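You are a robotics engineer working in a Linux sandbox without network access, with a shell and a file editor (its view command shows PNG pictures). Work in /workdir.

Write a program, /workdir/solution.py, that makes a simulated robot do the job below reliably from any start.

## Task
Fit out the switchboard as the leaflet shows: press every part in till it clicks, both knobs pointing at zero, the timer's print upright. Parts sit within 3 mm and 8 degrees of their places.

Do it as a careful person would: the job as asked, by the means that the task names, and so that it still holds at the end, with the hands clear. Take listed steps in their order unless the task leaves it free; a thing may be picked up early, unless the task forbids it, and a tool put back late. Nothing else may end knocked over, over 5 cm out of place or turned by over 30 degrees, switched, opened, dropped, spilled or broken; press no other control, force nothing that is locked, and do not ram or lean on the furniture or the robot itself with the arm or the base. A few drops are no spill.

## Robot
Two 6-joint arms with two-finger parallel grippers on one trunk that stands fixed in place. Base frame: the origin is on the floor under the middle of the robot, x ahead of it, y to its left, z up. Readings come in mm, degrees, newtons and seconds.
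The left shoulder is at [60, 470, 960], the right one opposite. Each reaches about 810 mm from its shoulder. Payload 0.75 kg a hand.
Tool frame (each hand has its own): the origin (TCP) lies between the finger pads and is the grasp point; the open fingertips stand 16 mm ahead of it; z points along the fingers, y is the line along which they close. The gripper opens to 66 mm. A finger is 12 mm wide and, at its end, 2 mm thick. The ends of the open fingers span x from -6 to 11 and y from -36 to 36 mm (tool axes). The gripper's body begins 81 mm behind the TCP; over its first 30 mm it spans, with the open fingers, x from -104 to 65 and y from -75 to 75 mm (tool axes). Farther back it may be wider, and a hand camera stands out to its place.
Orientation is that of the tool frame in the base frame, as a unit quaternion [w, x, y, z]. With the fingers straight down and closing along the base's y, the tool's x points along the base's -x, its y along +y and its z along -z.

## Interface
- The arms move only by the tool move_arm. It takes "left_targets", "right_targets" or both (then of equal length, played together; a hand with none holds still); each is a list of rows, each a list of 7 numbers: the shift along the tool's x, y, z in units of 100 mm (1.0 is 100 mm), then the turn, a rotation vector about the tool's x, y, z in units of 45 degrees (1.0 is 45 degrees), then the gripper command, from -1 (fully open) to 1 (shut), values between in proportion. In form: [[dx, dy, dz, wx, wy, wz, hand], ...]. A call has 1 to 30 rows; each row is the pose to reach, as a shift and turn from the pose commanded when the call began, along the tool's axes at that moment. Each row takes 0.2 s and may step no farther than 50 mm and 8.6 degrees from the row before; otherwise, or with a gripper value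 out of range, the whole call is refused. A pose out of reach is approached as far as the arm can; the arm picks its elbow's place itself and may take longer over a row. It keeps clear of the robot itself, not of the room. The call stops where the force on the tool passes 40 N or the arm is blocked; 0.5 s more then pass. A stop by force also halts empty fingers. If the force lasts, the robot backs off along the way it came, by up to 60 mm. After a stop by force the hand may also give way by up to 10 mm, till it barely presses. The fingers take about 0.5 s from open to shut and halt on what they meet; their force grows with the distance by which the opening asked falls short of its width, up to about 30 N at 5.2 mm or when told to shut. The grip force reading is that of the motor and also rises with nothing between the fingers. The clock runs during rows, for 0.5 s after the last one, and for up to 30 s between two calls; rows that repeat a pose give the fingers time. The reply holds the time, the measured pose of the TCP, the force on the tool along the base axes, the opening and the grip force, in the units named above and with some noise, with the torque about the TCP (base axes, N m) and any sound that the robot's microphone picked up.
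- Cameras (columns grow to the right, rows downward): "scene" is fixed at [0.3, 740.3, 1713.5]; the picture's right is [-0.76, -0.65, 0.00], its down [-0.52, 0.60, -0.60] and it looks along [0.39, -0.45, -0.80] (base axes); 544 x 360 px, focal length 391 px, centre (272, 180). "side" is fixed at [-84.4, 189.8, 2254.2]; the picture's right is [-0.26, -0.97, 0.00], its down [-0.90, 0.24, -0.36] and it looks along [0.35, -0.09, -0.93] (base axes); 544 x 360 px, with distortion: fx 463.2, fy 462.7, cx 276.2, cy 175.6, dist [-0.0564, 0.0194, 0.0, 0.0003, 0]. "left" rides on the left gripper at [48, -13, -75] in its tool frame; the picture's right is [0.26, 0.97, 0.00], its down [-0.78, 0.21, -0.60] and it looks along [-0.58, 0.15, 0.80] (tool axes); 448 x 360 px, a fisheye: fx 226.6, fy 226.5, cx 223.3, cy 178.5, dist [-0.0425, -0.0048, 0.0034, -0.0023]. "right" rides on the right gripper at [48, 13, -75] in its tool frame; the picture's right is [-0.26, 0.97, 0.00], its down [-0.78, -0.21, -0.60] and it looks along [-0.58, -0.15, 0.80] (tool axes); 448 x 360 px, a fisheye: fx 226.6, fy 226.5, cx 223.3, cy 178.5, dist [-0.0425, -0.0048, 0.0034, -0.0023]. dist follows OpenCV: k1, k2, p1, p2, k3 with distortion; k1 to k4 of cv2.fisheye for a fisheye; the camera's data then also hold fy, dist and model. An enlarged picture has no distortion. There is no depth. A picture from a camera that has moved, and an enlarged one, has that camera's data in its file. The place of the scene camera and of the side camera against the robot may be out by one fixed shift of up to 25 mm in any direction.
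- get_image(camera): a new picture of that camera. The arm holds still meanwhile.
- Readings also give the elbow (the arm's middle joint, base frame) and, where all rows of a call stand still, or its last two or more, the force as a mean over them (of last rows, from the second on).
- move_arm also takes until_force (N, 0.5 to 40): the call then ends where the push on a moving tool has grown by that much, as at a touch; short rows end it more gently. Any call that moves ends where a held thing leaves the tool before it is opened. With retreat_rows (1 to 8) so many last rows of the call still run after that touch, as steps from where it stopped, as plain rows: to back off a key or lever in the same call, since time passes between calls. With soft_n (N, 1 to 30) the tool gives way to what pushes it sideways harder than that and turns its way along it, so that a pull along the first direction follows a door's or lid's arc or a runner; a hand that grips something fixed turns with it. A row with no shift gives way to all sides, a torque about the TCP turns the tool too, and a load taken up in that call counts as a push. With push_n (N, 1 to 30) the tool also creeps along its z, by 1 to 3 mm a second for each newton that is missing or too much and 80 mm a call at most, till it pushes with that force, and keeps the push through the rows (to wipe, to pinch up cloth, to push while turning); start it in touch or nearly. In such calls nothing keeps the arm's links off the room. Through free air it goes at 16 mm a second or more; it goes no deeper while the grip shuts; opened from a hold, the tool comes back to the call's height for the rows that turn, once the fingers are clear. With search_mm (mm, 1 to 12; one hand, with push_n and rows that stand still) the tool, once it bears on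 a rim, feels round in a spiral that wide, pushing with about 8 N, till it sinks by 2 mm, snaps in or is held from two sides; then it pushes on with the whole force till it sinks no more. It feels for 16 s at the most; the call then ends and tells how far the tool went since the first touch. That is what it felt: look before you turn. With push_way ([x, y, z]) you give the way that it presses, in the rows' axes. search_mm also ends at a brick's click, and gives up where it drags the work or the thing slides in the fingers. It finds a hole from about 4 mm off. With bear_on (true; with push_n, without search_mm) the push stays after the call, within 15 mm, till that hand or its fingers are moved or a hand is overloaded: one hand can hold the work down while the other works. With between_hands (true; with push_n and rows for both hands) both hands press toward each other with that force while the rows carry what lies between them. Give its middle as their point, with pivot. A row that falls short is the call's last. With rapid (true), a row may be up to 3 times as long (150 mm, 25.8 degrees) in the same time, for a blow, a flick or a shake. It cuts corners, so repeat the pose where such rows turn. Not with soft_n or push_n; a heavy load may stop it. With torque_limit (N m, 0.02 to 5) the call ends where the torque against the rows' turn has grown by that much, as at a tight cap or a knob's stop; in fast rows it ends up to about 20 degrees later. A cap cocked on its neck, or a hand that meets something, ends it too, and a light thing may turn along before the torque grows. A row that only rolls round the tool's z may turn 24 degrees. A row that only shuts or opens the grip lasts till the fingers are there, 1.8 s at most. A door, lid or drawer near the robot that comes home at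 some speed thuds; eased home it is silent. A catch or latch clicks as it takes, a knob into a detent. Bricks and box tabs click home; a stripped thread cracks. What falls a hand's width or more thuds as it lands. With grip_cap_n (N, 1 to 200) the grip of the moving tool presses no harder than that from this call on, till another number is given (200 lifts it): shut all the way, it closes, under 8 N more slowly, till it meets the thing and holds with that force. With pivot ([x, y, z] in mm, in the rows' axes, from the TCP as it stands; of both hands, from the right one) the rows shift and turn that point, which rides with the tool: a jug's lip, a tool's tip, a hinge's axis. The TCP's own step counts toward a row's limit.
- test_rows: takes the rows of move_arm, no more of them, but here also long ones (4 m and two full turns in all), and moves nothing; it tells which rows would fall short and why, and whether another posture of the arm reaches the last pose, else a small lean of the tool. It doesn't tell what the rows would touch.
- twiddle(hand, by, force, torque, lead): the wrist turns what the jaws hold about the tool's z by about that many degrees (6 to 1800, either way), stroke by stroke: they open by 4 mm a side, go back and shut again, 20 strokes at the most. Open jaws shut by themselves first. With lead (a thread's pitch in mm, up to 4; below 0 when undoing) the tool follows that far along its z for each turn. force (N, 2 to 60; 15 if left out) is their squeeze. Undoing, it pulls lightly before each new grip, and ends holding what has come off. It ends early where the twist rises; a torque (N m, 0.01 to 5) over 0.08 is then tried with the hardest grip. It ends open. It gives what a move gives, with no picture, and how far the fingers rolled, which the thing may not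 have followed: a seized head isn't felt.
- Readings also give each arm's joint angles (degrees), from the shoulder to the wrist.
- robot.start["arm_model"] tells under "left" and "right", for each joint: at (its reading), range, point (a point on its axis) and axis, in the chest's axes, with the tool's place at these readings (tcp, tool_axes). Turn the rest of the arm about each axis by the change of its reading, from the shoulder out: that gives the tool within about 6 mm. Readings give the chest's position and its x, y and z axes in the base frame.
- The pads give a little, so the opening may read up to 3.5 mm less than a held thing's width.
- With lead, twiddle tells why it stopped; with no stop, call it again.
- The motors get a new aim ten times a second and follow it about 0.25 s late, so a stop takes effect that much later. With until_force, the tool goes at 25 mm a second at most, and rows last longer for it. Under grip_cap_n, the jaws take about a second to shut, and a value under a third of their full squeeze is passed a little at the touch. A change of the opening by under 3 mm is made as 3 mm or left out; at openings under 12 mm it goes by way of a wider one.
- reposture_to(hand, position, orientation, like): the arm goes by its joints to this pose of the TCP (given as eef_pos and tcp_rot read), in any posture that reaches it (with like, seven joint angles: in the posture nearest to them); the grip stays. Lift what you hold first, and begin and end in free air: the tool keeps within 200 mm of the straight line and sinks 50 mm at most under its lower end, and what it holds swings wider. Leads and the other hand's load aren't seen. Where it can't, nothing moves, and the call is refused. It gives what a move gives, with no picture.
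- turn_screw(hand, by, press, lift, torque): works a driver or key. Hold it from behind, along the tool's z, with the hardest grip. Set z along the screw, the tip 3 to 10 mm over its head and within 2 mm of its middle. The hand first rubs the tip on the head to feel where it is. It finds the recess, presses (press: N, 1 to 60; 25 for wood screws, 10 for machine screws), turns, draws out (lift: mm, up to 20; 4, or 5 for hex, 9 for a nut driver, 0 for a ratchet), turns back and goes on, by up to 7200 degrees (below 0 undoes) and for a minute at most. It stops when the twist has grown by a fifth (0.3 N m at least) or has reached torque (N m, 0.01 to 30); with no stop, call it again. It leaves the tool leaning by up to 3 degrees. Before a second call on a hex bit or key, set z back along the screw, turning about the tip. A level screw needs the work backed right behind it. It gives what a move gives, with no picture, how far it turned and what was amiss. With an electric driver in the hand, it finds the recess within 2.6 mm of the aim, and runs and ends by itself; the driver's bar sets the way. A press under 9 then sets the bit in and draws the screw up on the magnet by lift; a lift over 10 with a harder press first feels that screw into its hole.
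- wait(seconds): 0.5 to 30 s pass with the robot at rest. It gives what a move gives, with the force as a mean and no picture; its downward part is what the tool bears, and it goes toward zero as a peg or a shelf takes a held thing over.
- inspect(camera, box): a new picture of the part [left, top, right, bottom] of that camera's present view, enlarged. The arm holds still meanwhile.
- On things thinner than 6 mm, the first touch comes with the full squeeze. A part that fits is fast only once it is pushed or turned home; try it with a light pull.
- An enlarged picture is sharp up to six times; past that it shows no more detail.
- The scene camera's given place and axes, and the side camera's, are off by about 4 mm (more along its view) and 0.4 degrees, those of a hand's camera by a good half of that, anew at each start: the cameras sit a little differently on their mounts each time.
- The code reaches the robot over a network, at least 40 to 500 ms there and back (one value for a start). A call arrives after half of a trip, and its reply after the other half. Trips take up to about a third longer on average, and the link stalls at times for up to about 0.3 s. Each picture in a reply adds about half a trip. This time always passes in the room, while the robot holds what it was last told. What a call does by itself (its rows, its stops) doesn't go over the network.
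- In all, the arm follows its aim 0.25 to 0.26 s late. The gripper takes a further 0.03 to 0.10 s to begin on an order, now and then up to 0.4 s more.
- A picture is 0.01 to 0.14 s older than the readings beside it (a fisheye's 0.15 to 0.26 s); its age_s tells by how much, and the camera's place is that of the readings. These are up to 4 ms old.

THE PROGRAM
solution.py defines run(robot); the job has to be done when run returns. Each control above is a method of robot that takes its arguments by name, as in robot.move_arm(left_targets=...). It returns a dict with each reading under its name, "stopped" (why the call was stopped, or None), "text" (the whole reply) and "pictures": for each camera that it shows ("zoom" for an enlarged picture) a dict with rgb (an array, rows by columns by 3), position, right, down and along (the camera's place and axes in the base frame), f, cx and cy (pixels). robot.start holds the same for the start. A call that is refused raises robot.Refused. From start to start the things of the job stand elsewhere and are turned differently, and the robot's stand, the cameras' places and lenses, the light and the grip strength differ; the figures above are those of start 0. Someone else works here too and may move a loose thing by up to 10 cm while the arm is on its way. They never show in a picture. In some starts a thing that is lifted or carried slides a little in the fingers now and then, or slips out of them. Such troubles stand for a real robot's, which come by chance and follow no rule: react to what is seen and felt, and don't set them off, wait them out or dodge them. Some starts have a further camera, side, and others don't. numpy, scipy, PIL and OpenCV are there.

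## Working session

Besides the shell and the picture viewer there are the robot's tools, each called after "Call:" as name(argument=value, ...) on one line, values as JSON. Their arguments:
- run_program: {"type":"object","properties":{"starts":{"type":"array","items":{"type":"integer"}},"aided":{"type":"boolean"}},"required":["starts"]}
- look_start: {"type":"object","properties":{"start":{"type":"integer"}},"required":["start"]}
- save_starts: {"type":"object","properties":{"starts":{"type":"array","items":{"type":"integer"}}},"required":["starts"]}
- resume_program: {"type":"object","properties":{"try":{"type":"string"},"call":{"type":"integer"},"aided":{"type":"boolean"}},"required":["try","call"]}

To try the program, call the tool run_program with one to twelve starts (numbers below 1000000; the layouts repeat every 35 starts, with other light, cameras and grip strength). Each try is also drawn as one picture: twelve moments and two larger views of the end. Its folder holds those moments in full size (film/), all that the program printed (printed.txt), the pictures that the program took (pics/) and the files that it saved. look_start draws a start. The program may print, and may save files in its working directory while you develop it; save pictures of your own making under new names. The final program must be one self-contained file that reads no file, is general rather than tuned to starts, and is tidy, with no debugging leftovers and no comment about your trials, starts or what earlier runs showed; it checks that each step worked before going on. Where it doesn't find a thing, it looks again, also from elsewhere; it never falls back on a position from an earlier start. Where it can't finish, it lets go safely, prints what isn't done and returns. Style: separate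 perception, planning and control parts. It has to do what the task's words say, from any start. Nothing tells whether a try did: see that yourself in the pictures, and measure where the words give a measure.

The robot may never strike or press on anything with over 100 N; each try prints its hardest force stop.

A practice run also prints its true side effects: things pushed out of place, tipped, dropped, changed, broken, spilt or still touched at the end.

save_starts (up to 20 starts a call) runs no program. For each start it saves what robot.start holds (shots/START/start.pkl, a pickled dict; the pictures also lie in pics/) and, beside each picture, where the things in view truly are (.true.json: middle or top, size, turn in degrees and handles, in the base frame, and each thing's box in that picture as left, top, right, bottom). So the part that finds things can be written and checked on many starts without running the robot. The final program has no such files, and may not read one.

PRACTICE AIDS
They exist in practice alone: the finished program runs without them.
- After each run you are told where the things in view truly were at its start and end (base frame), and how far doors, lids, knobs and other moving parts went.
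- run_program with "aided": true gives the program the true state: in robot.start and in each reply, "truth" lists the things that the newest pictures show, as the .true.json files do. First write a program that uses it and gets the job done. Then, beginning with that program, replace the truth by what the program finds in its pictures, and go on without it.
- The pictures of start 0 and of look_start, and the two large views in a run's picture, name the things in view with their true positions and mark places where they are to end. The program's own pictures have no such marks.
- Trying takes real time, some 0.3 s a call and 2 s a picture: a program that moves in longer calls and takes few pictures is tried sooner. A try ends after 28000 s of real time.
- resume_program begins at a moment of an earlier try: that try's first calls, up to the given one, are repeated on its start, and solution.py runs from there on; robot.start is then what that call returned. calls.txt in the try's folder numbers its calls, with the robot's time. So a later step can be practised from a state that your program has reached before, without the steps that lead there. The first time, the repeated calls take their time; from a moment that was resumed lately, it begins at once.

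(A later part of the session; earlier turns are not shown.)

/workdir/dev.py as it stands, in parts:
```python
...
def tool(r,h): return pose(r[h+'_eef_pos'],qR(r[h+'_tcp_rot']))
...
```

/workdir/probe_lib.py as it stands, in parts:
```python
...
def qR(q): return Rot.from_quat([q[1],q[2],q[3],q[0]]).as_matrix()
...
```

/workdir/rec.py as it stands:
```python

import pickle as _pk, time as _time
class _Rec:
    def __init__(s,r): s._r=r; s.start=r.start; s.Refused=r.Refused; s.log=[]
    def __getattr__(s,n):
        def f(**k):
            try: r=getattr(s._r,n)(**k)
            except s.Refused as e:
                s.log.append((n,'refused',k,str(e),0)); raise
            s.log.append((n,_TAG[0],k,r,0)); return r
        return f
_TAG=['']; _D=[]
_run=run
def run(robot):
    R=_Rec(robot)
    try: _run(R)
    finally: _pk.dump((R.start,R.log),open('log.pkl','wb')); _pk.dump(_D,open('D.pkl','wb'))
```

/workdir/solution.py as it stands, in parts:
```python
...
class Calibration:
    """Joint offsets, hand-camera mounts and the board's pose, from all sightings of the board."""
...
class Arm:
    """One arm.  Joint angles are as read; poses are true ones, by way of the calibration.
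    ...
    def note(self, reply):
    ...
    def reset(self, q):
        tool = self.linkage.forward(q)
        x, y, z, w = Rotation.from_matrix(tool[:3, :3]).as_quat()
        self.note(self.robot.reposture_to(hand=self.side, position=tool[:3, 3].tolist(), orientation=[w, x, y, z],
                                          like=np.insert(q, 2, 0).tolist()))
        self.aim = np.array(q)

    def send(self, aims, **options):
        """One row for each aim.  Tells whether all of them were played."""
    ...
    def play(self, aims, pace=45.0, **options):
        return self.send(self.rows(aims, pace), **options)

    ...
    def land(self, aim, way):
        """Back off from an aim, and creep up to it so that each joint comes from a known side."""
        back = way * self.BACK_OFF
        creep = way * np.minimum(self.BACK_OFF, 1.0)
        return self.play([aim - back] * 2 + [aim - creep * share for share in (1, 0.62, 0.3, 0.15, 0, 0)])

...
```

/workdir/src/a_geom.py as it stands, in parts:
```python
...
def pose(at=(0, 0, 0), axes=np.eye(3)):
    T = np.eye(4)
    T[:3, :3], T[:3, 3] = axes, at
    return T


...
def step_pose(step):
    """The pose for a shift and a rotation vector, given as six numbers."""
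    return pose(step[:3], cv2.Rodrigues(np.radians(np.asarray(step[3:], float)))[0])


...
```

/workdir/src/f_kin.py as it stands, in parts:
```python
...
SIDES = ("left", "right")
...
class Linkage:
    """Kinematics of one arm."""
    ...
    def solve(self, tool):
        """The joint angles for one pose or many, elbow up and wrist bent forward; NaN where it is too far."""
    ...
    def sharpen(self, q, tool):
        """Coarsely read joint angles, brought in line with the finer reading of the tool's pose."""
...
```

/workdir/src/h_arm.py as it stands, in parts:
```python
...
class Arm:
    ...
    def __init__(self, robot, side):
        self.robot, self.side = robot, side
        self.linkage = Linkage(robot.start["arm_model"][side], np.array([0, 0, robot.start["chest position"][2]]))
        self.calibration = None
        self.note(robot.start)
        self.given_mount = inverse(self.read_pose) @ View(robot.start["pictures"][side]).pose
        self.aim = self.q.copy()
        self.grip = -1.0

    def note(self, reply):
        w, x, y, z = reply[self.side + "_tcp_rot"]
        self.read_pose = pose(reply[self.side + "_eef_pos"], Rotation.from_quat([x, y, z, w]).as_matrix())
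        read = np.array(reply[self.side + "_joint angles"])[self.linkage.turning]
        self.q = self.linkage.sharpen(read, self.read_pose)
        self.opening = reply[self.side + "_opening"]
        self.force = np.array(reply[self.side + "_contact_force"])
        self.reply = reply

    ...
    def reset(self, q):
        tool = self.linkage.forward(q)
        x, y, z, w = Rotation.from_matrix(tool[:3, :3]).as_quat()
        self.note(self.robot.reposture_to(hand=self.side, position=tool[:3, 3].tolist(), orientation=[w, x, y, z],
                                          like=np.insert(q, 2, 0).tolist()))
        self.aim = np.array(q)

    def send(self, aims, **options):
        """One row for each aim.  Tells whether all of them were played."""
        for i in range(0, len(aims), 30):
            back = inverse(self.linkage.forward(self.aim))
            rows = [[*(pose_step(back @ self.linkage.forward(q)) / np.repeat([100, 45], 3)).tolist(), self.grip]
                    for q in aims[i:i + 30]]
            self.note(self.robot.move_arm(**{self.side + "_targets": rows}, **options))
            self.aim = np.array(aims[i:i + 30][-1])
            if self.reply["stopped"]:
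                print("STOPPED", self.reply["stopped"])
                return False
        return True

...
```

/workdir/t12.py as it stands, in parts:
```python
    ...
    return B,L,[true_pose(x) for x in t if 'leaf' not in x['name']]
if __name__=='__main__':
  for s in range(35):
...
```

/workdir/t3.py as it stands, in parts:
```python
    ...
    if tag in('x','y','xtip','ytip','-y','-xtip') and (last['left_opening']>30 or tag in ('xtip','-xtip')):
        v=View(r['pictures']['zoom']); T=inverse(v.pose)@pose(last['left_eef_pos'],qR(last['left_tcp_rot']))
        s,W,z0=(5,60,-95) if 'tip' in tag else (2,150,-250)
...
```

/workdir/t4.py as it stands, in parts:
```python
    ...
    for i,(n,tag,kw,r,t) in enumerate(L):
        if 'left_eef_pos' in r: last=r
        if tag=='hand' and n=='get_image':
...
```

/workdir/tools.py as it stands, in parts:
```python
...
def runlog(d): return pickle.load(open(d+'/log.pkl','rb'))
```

View /workdir/runs/012_start27/film.png

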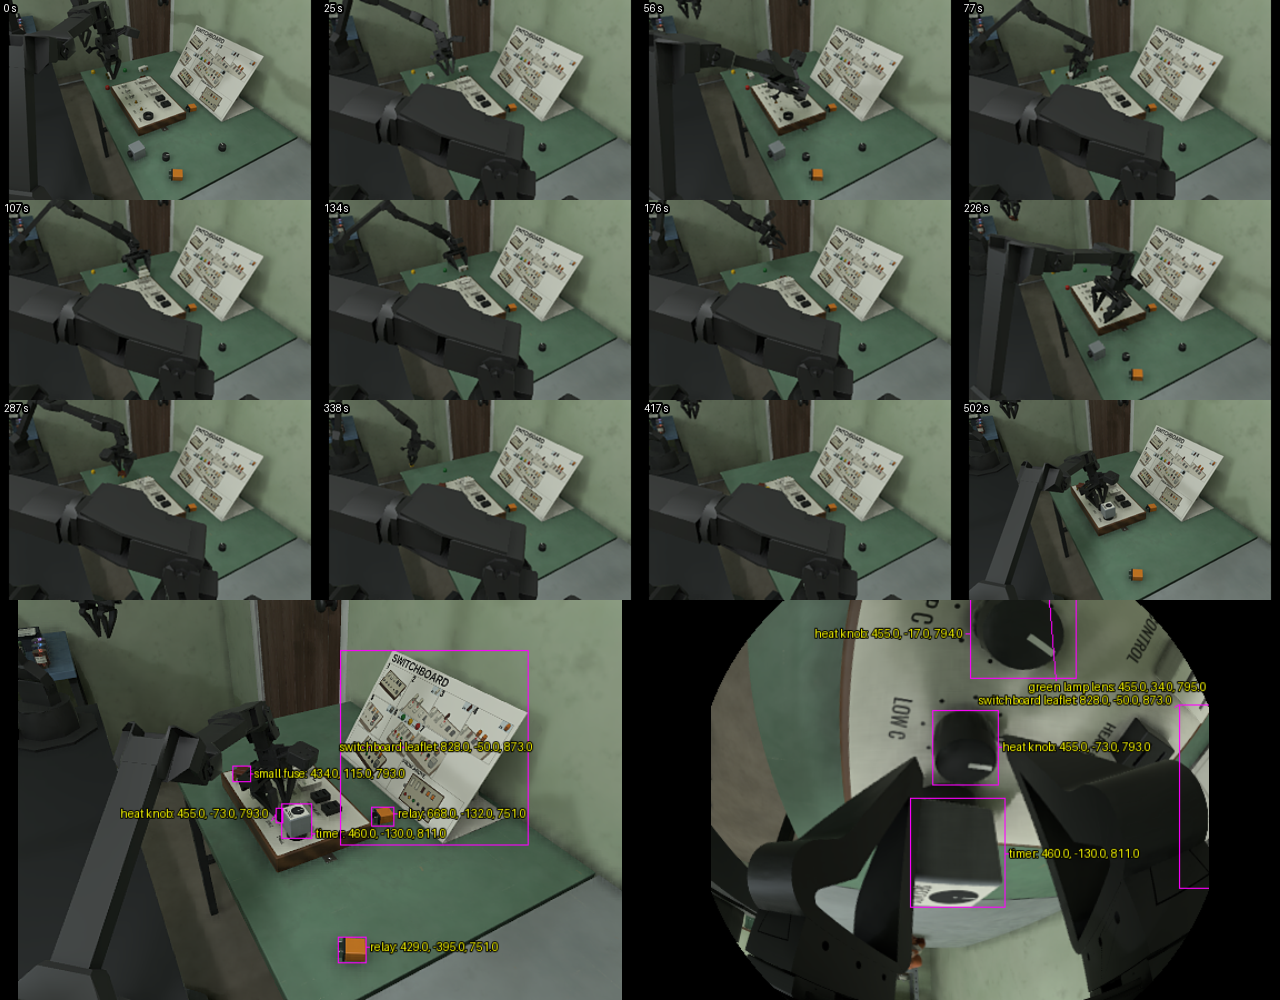

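```bash
cd /workdir && cat > t14.py <<'EOF'
from dev import *
import sys
def replay(d):
    st,L=runlog(d); LK={s:Linkage(st['arm_model'][s],np.array([0,0,st['chest position'][2]])) for s in SIDES}; cmd={}
    for i,(n,tag,kw,r,_) in enumerate(L):
        if n=='reposture_to':
            s=kw['hand']; cmd[s]=pose(kw['position'],qR(kw['orientation']))
        elif n=='move_arm':
            s='left' if 'left_targets' in kw else 'right'
            cmd[s]=cmd[s]@step_pose(np.array(kw[s+'_targets'][-1][:6])*np.repeat([100,45],3))
            if r['stopped']: cmd[s]=tool(r,s)
        else: continue
        q=LK[s].sharpen(np.delete(r[s+'_joint angles'],2),tool(r,s))
        yield i,n,s,kw,r,LK[s].solve(cmd[s]),q,LK[s]
if __name__=='__main__':
    for i,n,s,kw,r,aim,q,lk in replay(sys.argv[1]):
        if int(sys.argv[2])<=i<=int(sys.argv[3]): print(i,n[:4],s[0],len(kw.get(s+'_targets',[])),kw.get('push_n',''),q,'lag',q-aim,np.array(r[s+'_contact_force']))
EOF
python t14.py runs/012_start27 44 88; sed -n 120,165p runs/012_start27/printed.txt | cut -c1-130
```

```text
46 move l 8  [19.57 50.21 70.71 62.49 56.35 74.83] lag [ 0.11  0.72  0.52 -0.31  0.2  -0.1 ] [-5.7  2.   2.6]
47 move l 8  [19.64 49.72 70.81 62.12 56.26 75.72] lag [ 0.14  0.46  0.55 -0.8   0.13  0.57] [-7.4  2.1  2.2]
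48 move l 8  [19.61 49.76 71.21 62.8  56.28 74.79] lag [ 0.12  0.38  0.96 -0.35  0.12 -0.03] [-10.5   3.4   2.8]
49 move l 8  [19.59 49.97 70.79 62.38 56.48 74.87] lag [ 0.1   0.51  0.69 -0.71  0.3  -0.04] [-10.8   3.4   2.4]
50 move l 8  [19.57 50.08 70.72 62.6  56.26 75.03] lag [ 0.07  0.54  0.68 -0.62  0.11  0.14] [-11.4   3.9   2.1]
51 move l 8  [19.59 50.12 70.67 62.55 56.51 75.3 ] lag [ 0.07  0.61  0.66 -0.61  0.36  0.27] [-9.5  2.4  1.9]
52 move l 2  [19.57 50.26 70.58 62.95 56.09 74.52] lag [ 0.06  0.25  0.58 -0.21 -0.07 -0.51] [-0.1  0.4  1.7]
53 move l 2  [19.56 50.77 70.6  63.05 56.08 74.83] lag [ 0.04  0.26  0.6  -0.11 -0.08 -0.2 ] [-3.8  0.7  2.2]
54 move l 2  [19.53 50.89 70.51 62.98 56.18 74.97] lag [ 0.02 -0.12  0.51 -0.18  0.02 -0.06] [-4.2  2.7  4.9]
55 move l 15 15 [19.59 51.58 70.31 65.03 56.13 73.58] lag [ 0.07  0.57  0.31  1.87 -0.03 -1.45] [-13.4   6.4  17.2]
57 move l 15 28 [20.64 55.72 68.35 68.71 55.2  70.66] lag [ 1.12  4.71 -1.65  5.55 -0.96 -4.37] [-21.7   6.   30.4]
58 move l 2  [20.61 55.82 68.2  68.71 55.33 70.72] lag [ 1.09  4.81 -1.8   5.55 -0.82 -4.31] [-19.3   6.3  30.5]
59 move l 6  [21.09 53.37 70.78 65.05 54.64 72.5 ] lag [ 0.89  8.94  1.51  5.23 -4.2  -8.68] [ 16.7 -13.7  -7.8]
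60 repo l 0  [21.12 53.4  70.68 64.9  54.69 72.68] lag [ 0.03  1.82  0.2  -0.14  0.08  0.18] [3.5 0.  0. ]
63 move l 25  [   1.21   41.07   64.54   49.85   61.77 -100.88] lag [ 0.05  2.8   0.78 -0.1   0.01  0.23] [-1.2 -0.8 -4.1]
64 move l 10  [   1.11   54.1    63.89   49.88   61.87 -101.24] lag [ 0.11  0.37  0.73 -0.27  0.29 -0.  ] [-10.6  -0.4   3.4]
66 move l 8  [   1.66   54.43   64.49   50.37   60.85 -101.55] lag [ 0.18  0.31  0.66 -0.56  0.34  0.36] [-12.3   0.1   3.5]
67 move l 8  [   1.56   59.     63.18   52.4    58.8  -104.9 ] lag [ 0.1   0.43  0.45 -0.31  0.36  0.14] [-5.4  0.1  2.7]
69 move l 2  [   1.54   59.07   63.11   52.41   58.57 -105.02] lag [ 0.08  0.51  0.38 -0.3   0.13  0.02] [-10.1   0.4   4. ]
70 move l 6  [   1.57   53.54   64.74   50.17   60.56 -101.39] lag [-0.13  2.85  0.45 -0.17 -0.64 -0.28] [13.7  0.9 -6.5]
72 move l 30  [26.3  50.3  56.04 47.86 59.51 96.94] lag [-0.19  1.14 -0.22 -0.32  0.43  0.06] [-14.2   7.5   0.1]
73 move l 1  [26.32 52.63 55.84 47.89 59.63 96.89] lag [-0.17  1.22 -0.42 -0.3   0.55  0.01] [-12.4   5.8   1.5]
74 move l 8  [26.44 54.03 57.48 49.43 56.63 93.42] lag [ 0.11  0.56  0.28 -0.63  0.   -0.14] [-4.9  1.5  1.3]
77 move l 9  [26.44 54.21 57.01 49.66 56.6  93.13] lag [ 0.17  0.55 -0.06 -0.52  0.3   0.01] [ 2.4 -1.9  1.9]
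78 move l 9  [26.54 54.25 56.91 49.84 56.4  93.51] lag [ 0.27  0.6  -0.22 -0.66  0.22  0.27] [ 1.9 -1.8  2. ]
79 move l 9  [26.44 54.22 57.38 50.07 56.34 93.09] lag [ 0.23  0.59  0.17 -0.5   0.11 -0.02] [ 1.5 -1.   1.8]
80 move l 9  [26.48 53.92 57.61 50.19 55.99 93.12] lag [ 0.27  0.3   0.5  -0.35 -0.28 -0.03] [ 2.3 -1.6  2.8]
81 move l 2  [26.31 54.47 58.07 50.56 56.01 92.55] lag [ 0.1   0.34  0.96  0.02 -0.26 -0.6 ] [-8.1  3.7  1.1]
82 move l 2  [26.32 54.46 58.1  50.57 55.92 92.69] lag [ 0.11 -0.16  0.99  0.03 -0.35 -0.46] [-4.2  3.   4.7]
83 move l 2  [26.32 54.46 58.1  50.57 55.93 92.69] lag [ 0.11 -0.66  0.99  0.03 -0.35 -0.46] [-11.4   6.3   7.8]
84 move l 15 15 [26.37 55.97 57.59 52.61 55.48 91.2 ] lag [ 0.16  0.85  0.48  2.07 -0.8  -1.96] [-13.4   8.3  15.9]
86 move l 15 28 [26.32 56.54 57.32 53.61 55.37 90.33] lag [-0. -0.  0.  0. -0. -0.] [-7.3  5.   1.6]
87 move l 2  [26.36 56.47 57.35 53.19 55.33 90.69] lag [ 0.03 -0.07  0.03 -0.42 -0.04  0.37] [-6.1  2.3 -0.1]
88 move l 6  [26.6  51.27 56.76 50.6  58.1  95.47] lag [-0.01  1.48  0.73 -0.11 -0.54  0.2 ] [-0.3  0.3 -5.7]
[ 0.69 -0.34  0.64 -0.1   0.21  0.13]
seen in 0.35 [ 1.92 -0.1   1.83 -1.74  0.54  0.13]
push op 30.8 gf 32.4 F [-6.7  4.7 29.6] ['stops so far: 2, the hardest at 40 N']
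[ 2.08 -5.88 -0.27 -1.51 -0.27  0.4 ]
open op 30.8 gf 0.1 F [ 1.2 -2.   0.7] ['stops so far: 2, the hardest at 40 N']
[ 1.75 -6.08  0.04 -1.62 -0.24  0.4 ]
up [-1.81  1.75 18.94 -2.71 -0.32  0.3 ]
end 0.46 [ 1.86  1.26 -3.05  0.29  3.26 -0.  ]
===== yellow lens left 0.2 tool z [-0.21  0.   -0.98] x [-0.98  0.    0.21]
see 0.93 [ 0.55 -5.25  1.56  0.   -0.09 -0.02] z 1.5568750901819612
at pick [-0.88  1.18  0.4 ]
shut op 22.0 gf 33.3 F [-3.7  1.4  5.4] ['stops so far: 2, the hardest at 40 N']
lifted op 22.0 gf 32.7 F [-0.9 -0.2 -6.4] ['stops so far: 2, the hardest at 40 N']
held 0.89 [-0.33  1.04  0.09  2.34 -2.   -0.  ] tool [0.8  0.85 1.22 1.97 2.24 0.3 ] [0.09 0.14 0.57 1.06 1.06 3.  ]
held2 0.94 [-0.03  0.07  0.36  0.07  0.3   0.  ]
board 0.52 [ 0.82  0.28 -0.7   0.12  0.38 -0.05]
 land [-0.04  0.89  7.69 -0.74  0.81 -0.06] [-0.13 -0.39  0.62  0.28 -0.57 -0.43]
 land [ 0.26 -0.77  7.26 -0.56  0.48 -0.  ] [ 0.05  0.08 -0.25 -0.05  0.12  0.1 ]
 land [ 0.18 -0.62  5.97 -0.41  0.49 -0.1 ] [-0.01  0.18 -0.18  0.13  0.09 -0.15]
 land [ 0.19  0.23  6.62 -0.53  0.16  0.16] [ 0.08  0.09 -0.2  -0.39  0.23  0.48]
 down [-0.45 -0.08 13.15  0.08  0.17 -0.07] [ 1.3 -0.7  2.5]
 down [ 0.57  1.02 10.23  0.42 -0.16 -0.02] [-2.2  1.2  4.7]
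 down [ 0.45  0.48  9.74  0.34 -0.08 -0.01] [-3.3  3.5  7.8]
push op 22.0 gf 33.1 F [-9.   8.5 16.5] ['heard: snap', 'stops so far: 2, the hardest at 40 N']
[-0.07 -0.73  2.25  0.28  0.17  0.26]
seen in 0.95 [ 0.1  -0.21  2.79  0.44 -0.86  0.3 ]
push op 22.0 gf 33.1 F [-11.3  12.3  29.6] ['stops so far: 2, the hardest at 40 N']
[-1.38 -1.01 -0.66  0.11  0.32  0.28]
open op 31.0 gf 0.0 F [ 1.8 -2.8  1.2] ['stops so far: 2, the hardest at 40 N']
[-1.3  -0.44 -0.25  0.25  0.33  0.1 ]
up [ 2.39  3.87 19.68  0.86 -1.05 -0.01]
end 0.91 [ 0.02  0.41  1.28 -0.88  0.28 -0.  ]
===== green lens left 0.4 tool z [ 0.2  -0.05 -0.98] x [-0.94  0.25 -0.21]
see 0.72 [ 4.82 -4.67  0.87  0.17 -0.12 -0.01] z 0.873063259614355
at pick [-0.65  0.66 -0.59]
shut op 21.6 gf 32.7 F [-0.7 -0.1  6.6] ['stops so far: 2, the hardest at 40 N']
lifted op 21.6 gf 33.1 F [ 0.  -1.2 -4.9] ['stops so far: 2, the hardest at 40 N']
held 0.78 [-0.18 -0.47  0.28  0.91  0.54  0.  ] tool [ 1.21  0.14  0.94  0.67 -0.77 -0.14] [0.28 0.19 0.26 2.02 2.39 3.  ]
held2 0.87 [-0.21  0.02  0.36 -0.56 -0.06  0.  ]
board 0.52 [-0.44 -0.6   0.79 -0.25  0.69  0.01]
 land [ 0.26  0.21  7.74 -0.06 -0.89  0.02] [ 0.06 -0.15  0.21 -0.29 -0.22  0.19]
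 down [-0.52  0.86 12.75  0.2  -0.17 -0.07] [-4.   4.3  2. ]
 down [-1.29  1.46  8.35  0.33  0.34  0.23] [-6.2  8.3  2.9]
 down [-0.8   0.99  7.44  0.24  0.1   0.34] [-6.4  5.3  2.4]
push op 21.6 gf 32.9 F [-3.4  3.6 16.8] ['heard: snap', 'stops so far: 2, the hardest at 40 N']
[ 0.85  0.32 -0.84  0.06 -0.17  0.35]
```

```bash
cd /workdir && cat > exp3.py <<'EOF'
def run(robot):
    np.set_printoptions(precision=2,suppress=True,linewidth=200)
    a=Arm(robot,'left'); a.calibration=Calibration({},{},np.eye(4))
    q=np.array([26,38,62,45,55,93.]); a.reset(np.array([0,15,80,20,70,60.])); a.play([q-[0,8,0,0,0,0]])
    way=np.array([-1,1,-1,1,-1,-1]); t=[a.tool]
    def show(tag):
        print('%-8s'%tag,'lag',a.q-a.aim,'moved',(a.tool-t[0])[:3,3],a.force,np.array(a.reply['left_torque'])); t[0]=a.tool
    a.land(q,way); show('land')
    for k in range(4): a.note(robot.wait(seconds=1)); show('wait')
    for k in range(4): a.send([a.aim]); show('zero')
    for k in range(2): a.send([a.aim]*8); show('zero8')
    for k in range(8): a.send([a.aim+[0,0,0,0,.1,0]]); show('j5+.1')
    for k in range(8): a.send([a.aim+[0,0,0,.1,0,0]]); show('j4+.1')
    for k in range(8): a.send([a.aim+[0,.1,0,0,0,0]]); show('j2+.1')
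    for k in range(6): a.send([a.aim+[.1,0,0,0,0,0]]); show('j1+.1')
    for k in range(8): a.send([a.aim+[0,0,.15,0,0,0]]); show('j3+.15')
    for k in range(6): a.send([a.aim+[0,0,0,0,0,.1]]); show('j6+.1')
EOF
cat src/[a-h]_*.py exp_lib.py exp3.py rec.py > solution.py
```

```text
(no output)
```

Call:
run_program(starts=[27])

```text
start 27: the program ran to its end; ended at 56 s after 57 calls; force stops 0; side effects: none; picture: runs/013_start27/film.png
truly, at the start (base frame, mm): porcelain fuse middle [439.0, 314.0, 752.0], turned -4.0 degrees; porcelain fuse middle [634.0, 300.0, 752.0], turned 101.0 degrees; small fuse middle [588.0, 201.0, 750.0], turned 137.0 degrees; relay middle [668.0, -132.0, 751.0], turned -10.0 degrees; relay middle [429.0, -395.0, 751.0], turned -30.0 degrees; timer middle [351.0, -254.0, 762.0], turned -174.0 degrees; red lamp lens middle [392.0, 209.0, 750.0], turned 55.0 degrees; yellow lamp lens middle [370.0, 406.0, 750.0], turned -104.0 degrees; green lamp lens middle [536.0, 339.0, 750.0], turned -154.0 degrees; heat knob middle [437.0, -315.0, 750.0], turned -119.0 degrees; heat knob middle [640.0, -375.0, 750.0], turned -9.0 degrees
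truly, at the end (base frame, mm): porcelain fuse middle [439.0, 314.0, 752.0], turned -4.0 degrees; porcelain fuse middle [634.0, 300.0, 752.0], turned 101.0 degrees; small fuse middle [588.0, 201.0, 750.0], turned 137.0 degrees; relay middle [668.0, -132.0, 751.0], turned -10.0 degrees; relay middle [429.0, -395.0, 751.0], turned -30.0 degrees; timer middle [351.0, -254.0, 762.0], turned -174.0 degrees; red lamp lens middle [392.0, 209.0, 750.0], turned 55.0 degrees; yellow lamp lens middle [370.0, 406.0, 750.0], turned -104.0 degrees; green lamp lens middle [536.0, 339.0, 750.0], turned -154.0 degrees; heat knob middle [437.0, -315.0, 750.0], turned -119.0 degrees; heat knob middle [640.0, -375.0, 750.0], turned -9.0 degrees; switchboard leaflet middle [828.0, -50.0, 873.0], turned -89.0 degrees
 moved [ 0.2 -0.2 -1.1] [-6.9  3.9  0.3] [ 0.08 -0.13  0.08]
j2+.1    lag [ 0.05  0.5   0.24 -0.14  0.09 -0.16] moved [ 0.  -0.2 -0.5] [-4.9  1.9  0.6] [ 0.05  0.01 -0.04]
j2+.1    lag [-0.    0.39  0.36  0.05  0.07 -0.25] moved [-0.1  0.2 -0.3] [-4.1  2.5  1.8] [ 0.1   0.07 -0.12]
j1+.1    lag [-0.1   0.39  0.37  0.05  0.06 -0.27] moved [ 0.  -0.  -0.1] [-4.2  2.8  1.5] [ 0.14  0.05 -0.11]
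j1+.1    lag [-0.11  0.36  0.49 -0.27 -0.2   0.1 ] moved [ 0.1  0.  -0.9] [-7.8  4.4 -0.4] [-0.06 -0.07  0.11]
j1+.1    lag [-0.14  0.46  0.36 -0.27 -0.02  0.09] moved [-0.7 -0.8 -0.3] [-3.8  2.8  0.1] [-0.05  0.    0.01]
j1+.1    lag [-0.14  0.49  0.3  -0.27  0.14  0.08] moved [-1.  -0.9 -0.1] [-2.6  1.8  1. ] [-0.05  0.08 -0.09]
j1+.1    lag [-0.06  0.47  0.42 -0.27 -0.05  0.14] moved [-0.9 -1.4 -0.4] [0.5 1.  2.1] [-0.01  0.17 -0.12]
j1+.1    lag [-0.12  0.47  0.44 -0.27 -0.11  0.16] moved [-0.2 -0.4 -0.2] [ 1.1 -0.4  2.1] [ 0.    0.12 -0.15]
j3+.15   lag [-0.06  0.43  0.37 -0.44 -0.21  0.24] moved [-0.1  0.  -0.3] [ 0.5 -0.1  2.3] [-0.02  0.1  -0.12]
j3+.15   lag [-0.06  0.55  0.05 -0.44 -0.22  0.34] moved [ 0.5 -0.3 -0.1] [ 2.9 -0.9  3.3] [ 0.04  0.14 -0.11]
j3+.15   lag [-0.05  0.6   0.13 -0.15 -0.    0.04] moved [-1.7 -0.3 -1.7] [-7.5  2.5  1.1] [ 0.08 -0.15  0.12]
j3+.15   lag [-0.06  0.7  -0.17 -0.39  0.28  0.1 ] moved [-0.3  0.4 -0.8] [-8.5  4.9  0.1] [-0.08 -0.09  0.14]
j3+.15   lag [-0.06  0.71 -0.31 -0.43  0.3   0.2 ] moved [-0.1  0.1 -0.3] [-1.   0.8  1. ] [-0.01  0.03 -0.03]
j3+.15   lag [-0.07  0.7  -0.1  -0.37  0.19 -0.08] moved [-0.7  0.5 -2. ] [ 4.  -0.6  3.8] [ 0.08  0.17 -0.17]
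j3+.15   lag [-0.07  0.73 -0.26 -0.36  0.17 -0.11] moved [ 0.1  0.  -0.3] [ 3.  -1.4  3.1] [ 0.16  0.1  -0.13]
j3+.15   lag [-0.02  0.63  0.22 -0.37 -0.21  0.05] moved [-1.   0.5 -2.7] [ 4.4 -2.5  2.3] [ 0.12  0.08 -0.18]
j6+.1    lag [-0.05  0.67  0.24 -0.23 -0.17 -0.15] moved [-0.1  0.  -0.4] [ 5.2 -1.1  3.3] [ 0.09  0.08 -0.16]
j6+.1    lag [-0.07  0.71  0.26 -0.1  -0.13 -0.34] moved [-0.1 -0.  -0.3] [ 3.5 -1.8  3.2] [ 0.07  0.06 -0.15]
j6+.1    lag [-0.07  0.73  0.29 -0.08 -0.16 -0.47] moved [ 0.  -0.  -0.3] [ 2.4 -1.8  2.6] [ 0.11  0.11 -0.12]
j6+.1    lag [-0.03  0.79  0.13 -0.4  -0.03 -0.29] moved [-0.1  0.  -0.3] [ 4.2 -1.5  2.4] [ 0.1   0.06 -0.14]
j6+.1    lag [-0.05  0.78  0.22 -0.26 -0.05  0.28] moved [-0.1  0.1 -0.2] [-2.8  2.   0.9] [-0.13 -0.13  0.13]
j6+.1    lag [-0.06  0.79  0.28 -0.23 -0.09  0.11] moved [ 0.   0.1 -0.4] [-2.6  0.9  0.4] [-0.1  -0.11  0.12]
```

```bash
cd /workdir && head -28 runs/013_start27/printed.txt
```

```text
land     lag [ 0.22  0.4   0.67 -0.54  0.29  0.44] moved [  3.9  -6.8 -84.7] [-12.   5.   0.] [ 0.13  0.07 -0.03]
wait     lag [ 0.14  0.45  0.64 -0.43  0.25  0.29] moved [ 0.7  0.4 -0.1] [-12.2   5.   -0.9] [ 0.09  0.   -0.03]
wait     lag [ 0.15  0.48  0.52 -0.57  0.24  0.39] moved [0.4 0.  0.2] [-9.2  4.4  0.5] [ 0.08  0.04 -0.01]
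wait     lag [ 0.09  0.58  0.37 -0.48  0.38  0.37] moved [ 0.3  0.1 -0. ] [-7.9  3.8  0.5] [ 0.03  0.   -0.02]
wait     lag [ 0.11  0.52  0.48 -0.48  0.19  0.29] moved [ 0.2 -0.   0.1] [-8.3  3.2 -0.4] [ 0.06  0.   -0.04]
zero     lag [ 0.11  0.54  0.44 -0.49  0.2   0.3 ] moved [ 0.1  0.  -0. ] [-8.  3.  0.] [ 0.07  0.02 -0.04]
zero     lag [ 0.09  0.55  0.42 -0.49  0.22  0.3 ] moved [ 0.1  0.1 -0. ] [-7.1  3.3  1.2] [ 0.11  0.06 -0.01]
zero     lag [ 0.05  0.59  0.4  -0.35  0.26  0.29] moved [ 0.1 -0.   0. ] [-6.   2.6 -0.5] [ 0.05 -0.02 -0.05]
zero     lag [ 0.06  0.62  0.34 -0.36  0.28  0.32] moved [ 0.1 -0.1 -0. ] [-6.3  2.  -0.4] [ 0.09  0.05 -0.03]
zero8    lag [ 0.08  0.62  0.33 -0.47  0.2   0.36] moved [ 0.2  0.  -0.1] [-6.   2.1 -0.1] [0.06 0.   0.  ]
zero8    lag [ 0.06  0.66  0.3  -0.46  0.21  0.34] moved [ 0.2  0.1 -0.2] [-4.5  1.8  0.5] [0.08 0.   0.  ]
j5+.1    lag [ 0.06  0.68  0.26 -0.47  0.13  0.35] moved [ 0.1 -0.   0. ] [-3.8  1.7  1.2] [ 0.05  0.02 -0.06]
j5+.1    lag [ 0.06  0.69  0.27 -0.46  0.01  0.34] moved [ 0.  -0.  -0.1] [-3.5  2.2  0.9] [-0.02  0.04 -0.01]
j5+.1    lag [ 0.03  0.65  0.3  -0.45 -0.06  0.32] moved [0.  0.3 0.2] [-3.7  2.4  0. ] [ 0.08  0.03 -0.02]
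j5+.1    lag [ 0.03  0.65  0.31 -0.45 -0.17  0.31] moved [ 0.  -0.  -0.1] [-3.8  2.1  0.7] [ 0.08  0.04 -0.05]
j5+.1    lag [ 0.02  0.65  0.37 -0.33 -0.39  0.18] moved [ 0.2 -0.1 -0.1] [ 3.7 -1.8  3.1] [ 0.09  0.12 -0.11]
j5+.1    lag [ 0.03  0.7   0.33  0.05 -0.15 -0.29] moved [-1.3 -0.9  0.3] [-1.1 -0.1  0.8] [ 0.06 -0.12  0.16]
j5+.1    lag [ 0.04  0.76  0.21 -0.06 -0.14 -0.17] moved [-0.   0.  -0.2] [-2.1  0.3  1.2] [ 0.03 -0.19  0.16]
j5+.1    lag [ 0.05  0.79  0.09 -0.53  0.29  0.39] moved [-1.2  0.8 -0.9] [-12.4   5.5  -1.4] [-0.09 -0.11  0.14]
j4+.1    lag [ 0.03  0.72  0.25 -0.48  0.11  0.29] moved [ 0.1 -0.   0.1] [-7.8  3.4  0. ] [-0.06 -0.06  0.08]
j4+.1    lag [ 0.04  0.73  0.22 -0.59  0.12  0.32] moved [-0.  -0.1  0.1] [-7.7  3.5 -0.2] [-0.09 -0.04  0.06]
j4+.1    lag [ 0.    0.72  0.29 -0.12  0.05 -0.21] moved [ 0.  -0.7  0.9] [ 1.8 -0.9  1.7] [ 0.11  0.11 -0.12]
j4+.1    lag [ 0.01  0.73  0.28 -0.22  0.03 -0.21] moved [-0.  -0.1 -0.1] [-5.1  1.8 -0.2] [ 0.   -0.04  0.03]
j4+.1    lag [ 0.01  0.75  0.25 -0.33  0.05 -0.2 ] moved [ 0.1  0.  -0. ] [-4.8  2.5  0.3] [ 0.03 -0.03  0.03]
j4+.1    lag [ 0.04  0.76  0.29 -0.48 -0.09  0.05] moved [ 0.2 -0.1 -0.4] [ 5.  -3.   2.7] [ 0.12  0.1  -0.17]
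j4+.1    lag [ 0.04  0.84  0.17 -0.47 -0.04  0.12] moved [ 0.1 -0.4  0.1] [-4.6  1.8 -0.1] [ 0.04 -0.18  0.14]
j4+.1    lag [ 0.03  0.86  0.13 -0.57  0.13  0.19] moved [-0.4  0.  -0. ] [-10.3   3.   -1.8] [ 0.05 -0.16  0.11]
j2+.1    lag [ 0.01  0.81  0.04 -0.48  0.24  0.19] moved [-0.  -0.1  0.1] [-4.5  2.  -0.1] [ 0.07 -0.02 -0.03]
```

```bash
cd /workdir && python - <<'EOF'
from t14 import *
for i,n,s,kw,r,aim,q,lk in list(replay('runs/013_start27'))[6:38]:
    print(i,aim,np.delete(r['left_joint angles'],2),r['left_eef_pos'],r['left_tcp_rot'],r['left_elbow'],r['left_contact_force'])
EOF
```

```text
10 [26. 38. 62. 45. 55. 93.] [26.1 38.6 62.4 44.6 55.2 93.2] [564.3, 95.0, 963.9] [-0.206, -0.624, 0.672, -0.341] [270.0, 367.2, 1156.9] [-6.3, 2.0, -0.4]
11 [26. 38. 62. 45. 55. 93.] [26.1 38.6 62.4 44.6 55.2 93.2] [564.5, 95.0, 963.8] [-0.205, -0.624, 0.672, -0.341] [270.0, 367.2, 1156.9] [-6.0, 2.1, -0.1]
12 [26. 38. 62. 45. 55. 93.] [26.  38.6 62.4 44.6 55.2 93.2] [564.7, 95.1, 963.6] [-0.205, -0.624, 0.672, -0.341] [270.0, 367.2, 1156.9] [-4.5, 1.8, 0.5]
13 [26.  38.  62.  45.  55.1 93. ] [26.  38.6 62.3 44.6 55.2 93.2] [564.8, 95.1, 963.6] [-0.205, -0.624, 0.672, -0.341] [270.0, 367.2, 1156.9] [-3.8, 1.7, 1.2]
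14 [26.  38.  62.  45.  55.2 93. ] [26.  38.6 62.3 44.6 55.2 93.2] [564.8, 95.1, 963.5] [-0.205, -0.624, 0.672, -0.341] [270.0, 367.2, 1156.9] [-3.5, 2.2, 0.9]
15 [26.  38.  62.  45.  55.3 93. ] [26.  38.7 62.3 44.6 55.2 93.2] [564.8, 95.4, 963.7] [-0.205, -0.624, 0.672, -0.341] [270.0, 367.2, 1156.9] [-3.7, 2.4, 0.0]
16 [26.  38.  62.  45.  55.4 93. ] [26.  38.7 62.3 44.6 55.2 93.2] [564.8, 95.4, 963.6] [-0.205, -0.624, 0.672, -0.341] [270.0, 367.2, 1156.9] [-3.8, 2.1, 0.7]
17 [26.  38.  62.  45.  55.5 93. ] [26.  38.7 62.3 44.6 55.1 93.2] [565.0, 95.3, 963.5] [-0.205, -0.624, 0.672, -0.342] [270.0, 367.2, 1156.9] [3.7, -1.8, 3.1]
18 [26.  38.  62.  45.  55.6 93. ] [26.  38.7 62.4 45.1 55.4 92.7] [563.7, 94.4, 963.8] [-0.208, -0.621, 0.674, -0.342] [270.0, 367.2, 1156.9] [-1.1, -0.1, 0.8]
19 [26.  38.  62.  45.  55.7 93. ] [26.  38.7 62.4 45.1 55.4 92.7] [563.7, 94.4, 963.6] [-0.208, -0.621, 0.674, -0.341] [270.0, 367.2, 1156.9] [-2.1, 0.3, 1.2]
20 [26.  38.  62.  45.  55.8 93. ] [26.  38.7 62.3 44.6 55.9 93.3] [562.5, 95.2, 962.7] [-0.209, -0.623, 0.675, -0.336] [270.0, 367.2, 1156.9] [-12.4, 5.5, -1.4]
21 [26.  38.  62.  45.1 55.8 93. ] [26.  38.7 62.2 44.6 55.9 93.3] [562.6, 95.2, 962.8] [-0.209, -0.623, 0.674, -0.337] [270.0, 367.2, 1156.9] [-7.8, 3.4, 0.0]
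22 [26.  38.  62.  45.2 55.8 93. ] [26.  38.7 62.2 44.6 55.9 93.3] [562.6, 95.1, 962.9] [-0.209, -0.623, 0.674, -0.337] [270.0, 367.2, 1156.9] [-7.7, 3.5, -0.2]
23 [26.  38.  62.  45.3 55.8 93. ] [26.  38.7 62.2 45.1 55.8 92.9] [562.6, 94.4, 963.8] [-0.211, -0.621, 0.674, -0.34] [270.0, 367.2, 1156.9] [1.8, -0.9, 1.7]
24 [26.  38.  62.  45.4 55.8 93. ] [26.  38.8 62.2 45.1 55.8 92.8] [562.6, 94.3, 963.7] [-0.211, -0.621, 0.674, -0.34] [270.0, 367.2, 1156.9] [-5.1, 1.8, -0.2]
25 [26.  38.  62.  45.5 55.8 93. ] [26.  38.8 62.2 45.1 55.8 92.8] [562.7, 94.3, 963.7] [-0.211, -0.621, 0.674, -0.34] [270.0, 367.2, 1156.9] [-4.8, 2.5, 0.3]
26 [26.  38.  62.  45.6 55.8 93. ] [26.  38.8 62.3 45.2 55.7 92.9] [562.9, 94.2, 963.3] [-0.211, -0.623, 0.673, -0.34] [271.1, 367.0, 1156.9] [5.0, -3.0, 2.7]
27 [26.  38.  62.  45.7 55.8 93. ] [26.  38.8 62.3 45.3 55.8 93.1] [563.0, 93.8, 963.4] [-0.212, -0.623, 0.672, -0.34] [271.1, 367.0, 1156.9] [-4.6, 1.8, -0.1]
28 [26.  38.  62.  45.8 55.8 93. ] [26.  38.8 62.3 45.3 55.9 93.1] [562.6, 93.8, 963.4] [-0.213, -0.623, 0.672, -0.339] [271.1, 367.0, 1156.9] [-10.3, 3.0, -1.8]
29 [26.  38.1 62.  45.8 55.8 93. ] [26.  38.8 62.2 45.3 55.9 93.1] [562.6, 93.7, 963.5] [-0.214, -0.623, 0.672, -0.339] [271.0, 367.1, 1155.9] [-4.5, 2.0, -0.1]
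30 [26.  38.2 62.  45.8 55.8 93. ] [26.  38.8 62.2 45.4 55.9 93.1] [562.6, 93.6, 963.6] [-0.214, -0.623, 0.671, -0.339] [271.0, 367.1, 1155.9] [-2.8, 0.9, 1.3]
31 [26.  38.3 62.  45.8 55.8 93. ] [26.  38.8 62.2 45.5 55.9 93. ] [562.6, 93.5, 963.5] [-0.214, -0.623, 0.672, -0.339] [271.0, 367.1, 1155.9] [-1.9, 1.2, 1.8]
32 [26.  38.4 62.  45.8 55.8 93. ] [26.  38.8 62.2 45.5 55.8 92.9] [562.9, 93.4, 963.5] [-0.214, -0.622, 0.672, -0.34] [271.0, 367.1, 1155.9] [-0.5, 0.5, 2.8]
33 [26.  38.5 62.  45.8 55.8 93. ] [26.  39.  62.3 45.6 55.9 92.8] [561.9, 93.4, 961.5] [-0.215, -0.622, 0.672, -0.338] [271.0, 367.1, 1155.9] [-7.3, 2.2, 0.1]
34 [26.  38.6 62.  45.8 55.8 93. ] [26.  39.1 62.3 45.6 55.9 92.8] [562.1, 93.2, 960.4] [-0.216, -0.623, 0.672, -0.338] [272.1, 367.0, 1155.0] [-6.9, 3.9, 0.3]
35 [26.  38.7 62.  45.8 55.8 93. ] [26.  39.2 62.2 45.7 55.9 92.8] [562.1, 93.0, 959.9] [-0.216, -0.623, 0.672, -0.338] [272.1, 367.0, 1155.0] [-4.9, 1.9, 0.6]
36 [26.  38.8 62.  45.8 55.8 93. ] [26.  39.2 62.2 45.8 55.9 92.8] [562.0, 93.2, 959.6] [-0.217, -0.623, 0.671, -0.338] [272.1, 367.0, 1155.0] [-4.1, 2.5, 1.8]
37 [26.1 38.8 62.  45.8 55.8 93. ] [26.  39.2 62.2 45.8 55.9 92.8] [562.0, 93.2, 959.5] [-0.217, -0.623, 0.671, -0.338] [272.1, 367.0, 1155.0] [-4.2, 2.8, 1.5]
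38 [26.2 38.8 62.  45.8 55.8 93. ] [26.  39.3 62.3 45.6 55.8 93. ] [562.1, 93.2, 958.6] [-0.215, -0.625, 0.67, -0.337] [271.9, 365.9, 1155.0] [-7.8, 4.4, -0.4]
39 [26.3 38.8 62.  45.8 55.8 93. ] [26.2 39.3 62.3 45.5 55.9 93.1] [561.4, 92.4, 958.3] [-0.216, -0.624, 0.671, -0.336] [271.9, 365.9, 1155.0] [-3.8, 2.8, 0.1]
40 [26.4 38.8 62.  45.8 55.8 93. ] [26.3 39.3 62.3 45.5 55.9 93.1] [560.4, 91.5, 958.2] [-0.217, -0.623, 0.672, -0.335] [272.1, 365.1, 1154.2] [-2.6, 1.8, 1.0]
41 [26.5 38.8 62.  45.8 55.8 93. ] [26.4 39.3 62.3 45.5 55.8 93.1] [559.5, 90.1, 957.8] [-0.217, -0.623, 0.672, -0.335] [271.0, 364.9, 1154.2] [0.5, 1.0, 2.1]
```

```bash
cd /workdir && cat > exp3.py <<'EOF'
def run(robot):
    np.set_printoptions(precision=2,suppress=True,linewidth=200)
    a=Arm(robot,'left'); a.calibration=Calibration({},{},np.eye(4))
    q=np.array([26,38,62,45,55,93.]); a.reset(np.array([0,15,80,20,70,60.])); a.play([q-[0,8,0,0,0,0]])
    way=np.array([-1,1,-1,1,-1,-1]); t=[a.tool,0]
    def show(tag):
        print('%-6s'%tag,'%.1f'%(a.reply['time_s']-t[1]),np.delete(a.reply['left_joint angles'],2)-a.aim,(a.tool-t[0])[:3,3].round(1),a.force); t[0]=a.tool; t[1]=a.reply['time_s']
    for k in range(3):
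        a.reset(q-way*a.BACK_OFF); show('back'); a.reset(q); show('land')
    print(a.reply['text'][:200])
    for k in range(2): a.note(robot.wait(seconds=1)); show('wait')
    for k in range(8): a.reset(a.aim+[0,0,0,0,.1,0]); show('j5+.1')
    for k in range(6): a.reset(a.aim+[0,0,0,.1,0,0]); show('j4+.1')
    for k in range(8): a.reset(a.aim+[0,.1,0,0,0,0]); show('j2+.1')
    for k in range(6): a.reset(a.aim+[.1,0,0,0,0,0]); show('j1+.1')
    for k in range(8): a.reset(a.aim+[0,0,.15,0,0,0]); show('j3+.15')
EOF
cat src/[a-h]_*.py exp_lib.py exp3.py rec.py > solution.py
```

```text
(no output)
```

Call:
run_program(starts=[27])

```text
start 27: the program ran to its end; ended at 41 s after 46 calls; force stops 0; side effects: none; picture: runs/014_start27/film.png
truly, at the start (base frame, mm): porcelain fuse middle [439.0, 314.0, 752.0], turned -4.0 degrees; porcelain fuse middle [634.0, 300.0, 752.0], turned 101.0 degrees; small fuse middle [588.0, 201.0, 750.0], turned 137.0 degrees; relay middle [668.0, -132.0, 751.0], turned -10.0 degrees; relay middle [429.0, -395.0, 751.0], turned -30.0 degrees; timer middle [351.0, -254.0, 762.0], turned -174.0 degrees; red lamp lens middle [392.0, 209.0, 750.0], turned 55.0 degrees; yellow lamp lens middle [370.0, 406.0, 750.0], turned -104.0 degrees; green lamp lens middle [536.0, 339.0, 750.0], turned -154.0 degrees; heat knob middle [437.0, -315.0, 750.0], turned -119.0 degrees; heat knob middle [640.0, -375.0, 750.0], turned -9.0 degrees
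truly, at the end (base frame, mm): porcelain fuse middle [439.0, 314.0, 752.0], turned -4.0 degrees; porcelain fuse middle [634.0, 300.0, 752.0], turned 101.0 degrees; small fuse middle [588.0, 201.0, 750.0], turned 137.0 degrees; relay middle [668.0, -132.0, 751.0], turned -10.0 degrees; relay middle [429.0, -395.0, 751.0], turned -30.0 degrees; timer middle [351.0, -254.0, 762.0], turned -174.0 degrees; red lamp lens middle [392.0, 209.0, 750.0], turned 55.0 degrees; yellow lamp lens middle [370.0, 406.0, 750.0], turned -104.0 degrees; green lamp lens middle [536.0, 339.0, 750.0], turned -154.0 degrees; heat knob middle [437.0, -315.0, 750.0], turned -119.0 degrees; heat knob middle [640.0, -375.0, 750.0], turned -9.0 degrees; switchboard leaflet middle [828.0, -50.0, 873.0], turned -89.0 degrees
.2] [ 3.3 -1.8  2.4]
j5+.1  0.8 [ 0.1  0.5  0.5  0.  -0.4 -0.1] [-0.2 -0.7  0.6] [-1.5 -0.4  2.8]
j5+.1  0.8 [ 0.1  0.5  0.5 -0.3 -0.3  0.1] [-0.3  0.5 -0.8] [-3.   1.1  1. ]
j5+.1  0.8 [ 0.1  0.5  0.5 -0.3 -0.3  0.1] [-0.4  0.1 -0.3] [-7.1  3.6 -0.6]
j5+.1  0.8 [ 0.1  0.5  0.5 -0.3 -0.4  0.2] [ 0.  -0.  -0.1] [-2.6  0.6  1. ]
j4+.1  0.8 [ 0.1  0.5  0.5 -0.4 -0.4  0.2] [-0.   0.  -0.1] [-1.1  0.4  0.8]
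j4+.1  0.8 [ 0.1  0.6  0.5 -0.2 -0.4  0.1] [-0.4 -0.5  0.2] [-1.5 -1.1  2.3]
j4+.1  0.8 [ 0.1  0.6  0.5 -0.3 -0.4  0.1] [ 0.   0.1 -0.2] [-3.1  0.9  0.7]
j4+.1  0.8 [ 0.1  0.6  0.5 -0.4 -0.4  0.1] [-0.   0.  -0.1] [-2.5  0.4  1.3]
j4+.1  0.8 [ 0.1  0.6  0.5 -0.3 -0.4  0. ] [-0.2 -0.5  0.3] [-1.2  0.3  1.4]
j4+.1  0.8 [ 0.1  0.6  0.5 -0.4 -0.4  0. ] [ 0.  -0.  -0.1] [-2.2  0.4  0.7]
j2+.1  0.8 [ 0.1  0.5  0.5 -0.3 -0.4 -0.1] [ 0. -0.  0.] [-0.3 -0.6  2.5]
j2+.1  0.8 [ 0.1  0.4  0.5 -0.3 -0.   0. ] [-1.2  0.  -0.2] [-8.2  3.8 -0.6]
j2+.1  0.8 [ 0.1  0.3  0.5 -0.3 -0.   0. ] [ 0.1  0.  -0. ] [-6.2  3.3  0.6]
j2+.1  0.8 [ 0.1  0.2  0.5 -0.2 -0.   0. ] [ 0.  -0.1  0. ] [-4.1  2.   2.2]
j2+.1  0.8 [ 0.1  0.2  0.5 -0.2 -0.   0. ] [-0.  -0.1 -0.5] [-3.1  0.1  1.5]
j2+.1  0.8 [ 0.1  0.2  0.5 -0.  -0.1 -0.3] [ 0.1 -0.3 -0.7] [-0.6  0.8  2.4]
j2+.1  0.8 [ 0.1  0.2  0.5 -0.  -0.1 -0.3] [ 0.2 -0.  -1.4] [-1.8  0.7  3. ]
j2+.1  0.8 [ 0.1  0.4  0.5 -0.2  0.1 -0.2] [-0.5  0.6 -3.7] [-5.2  2.8  1.7]
j1+.1  0.7 [ 0.   0.4  0.5 -0.2  0.1 -0.2] [ 0.  -0.  -0.1] [-3.6  1.   2.1]
j1+.1  0.8 [-0.1  0.5  0.5 -0.2  0.1 -0.2] [-0.2 -0.3 -0.1] [-4.9  2.9  2. ]
j1+.1  0.8 [-0.1  0.5  0.4 -0.2 -0.  -0.1] [-0.3 -0.5  0. ] [-3.3  3.3  0.9]
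j1+.1  0.8 [-0.1  0.5  0.4 -0.2 -0.2 -0.1] [-0.3 -1.7 -0.1] [ 4.  -1.5  1.7]
j1+.1  0.8 [-0.1  0.5  0.5 -0.2 -0.2 -0.1] [-0.3 -0.3 -0.2] [1.1 0.8 2.1]
j1+.1  0.8 [-0.1  0.5  0.5 -0.  -0.1 -0.4] [-0.9 -1.4 -0. ] [-6.   2.3  1.3]
j3+.15 0.8 [-0.1   0.5   0.35 -0.3   0.1   0.  ] [-0.6  0.7 -0.8] [-9.5  5.3 -0.5]
j3+.15 0.8 [-0.1  0.5  0.2 -0.3  0.1  0. ] [-0.  -0.1 -0.1] [-1.   1.5  0.9]
j3+.15 0.8 [-0.1   0.5   0.05 -0.3   0.1   0.  ] [-0.1 -0.  -0.2] [0.3 1.5 2.8]
j3+.15 0.8 [-0.1  0.6  0.2 -0.1 -0.1 -0.2] [-0.6 -0.  -1.6] [-1.5  1.2  1.8]
j3+.15 0.8 [-0.1   0.6   0.15 -0.   -0.1  -0.2 ] [-0.3 -0.1 -0.5] [ 2.9 -1.2  3.7]
j3+.15 0.8 [-0.1  0.6  0.1 -0.2 -0.1 -0.1] [-0.5  0.4 -1.1] [-0.7 -0.1  1.8]
j3+.15 0.8 [-0.1   0.6  -0.05 -0.2  -0.1  -0.1 ] [-0.1  0.  -0.4] [ 2.3 -1.2  2.6]
j3+.15 0.8 [-0.1  0.6  0.4 -0.2 -0.1 -0.2] [-1.6  0.8 -3.9] [ 3.4 -2.   3.1]
```

```bash
cd /workdir && head -22 runs/014_start27/printed.txt
```

```text
back   4.8 [-0.2  0.2  0.1  0.1 -0.3 -0.4] [ -5.7  -8.7 -52.2] [ 1.5 -1.   3.1]
land   0.9 [ 0.2  0.2  0.8 -0.6  0.4  0.1] [  8.9   2.2 -32. ] [-13.    5.8  -1.1]
back   0.9 [-0.2  3.  -0.1  0.1 -0.1 -0.3] [-8.3 -2.9  3.1] [13.8 -7.1 -0.7]
land   0.8 [ 0.1  0.3  1.  -0.2  0.2 -0.2] [ 8.5  2.9 -3.5] [-11.    5.6  -0.2]
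back   0.9 [-0.1  3.   0.   0.  -0.3 -0.4] [-8.1 -3.2  3.6] [12.7 -6.8 -1.4]
land   0.9 [ 0.2  0.4  0.6 -0.7  0.5  0.3] [ 8.4  3.2 -3. ] [-11.3   6.2  -1.1]
time_s: 9.2
left_eef_pos: [562.1, 95.0, 964.1]
left_tcp_rot: [-0.205, -0.623, 0.675, -0.338]
left_contact_force: [-11.3, 6.2, -1.1]
left_torque: [0.1, 0.13, -0.15]
left_opening: 66.0
left_grip_force: 
wait   1.6 [ 0.1  0.4  0.5 -0.5  0.4  0.2] [0.9 0.  0.7] [-8.2  5.7  0.3]
wait   1.5 [ 0.1  0.4  0.5 -0.5  0.4  0.2] [0.3 0.  0.1] [-8.4  3.2 -0.5]
j5+.1  0.9 [ 0.1  0.4  0.4 -0.5  0.2  0.2] [ 0.1  0.  -0. ] [-7.4  3.8  1.5]
j5+.1  0.8 [ 0.1  0.5  0.4 -0.5  0.1  0.2] [ 0.3 -0.  -0.2] [-8.   3.3 -0.2]
j5+.1  0.8 [ 0.1  0.5  0.4 -0.4 -0.2  0.1] [ 0.6 -0.2  0.1] [ 2.1 -1.   2.3]
j5+.1  0.7 [ 0.1  0.5  0.4 -0.4 -0.3  0.1] [-0.1 -0.  -0.2] [ 3.3 -1.8  2.4]
j5+.1  0.8 [ 0.1  0.5  0.5  0.  -0.4 -0.1] [-0.2 -0.7  0.6] [-1.5 -0.4  2.8]
j5+.1  0.8 [ 0.1  0.5  0.5 -0.3 -0.3  0.1] [-0.3  0.5 -0.8] [-3.   1.1  1. ]
j5+.1  0.8 [ 0.1  0.5  0.5 -0.3 -0.3  0.1] [-0.4  0.1 -0.3] [-7.1  3.6 -0.6]
```

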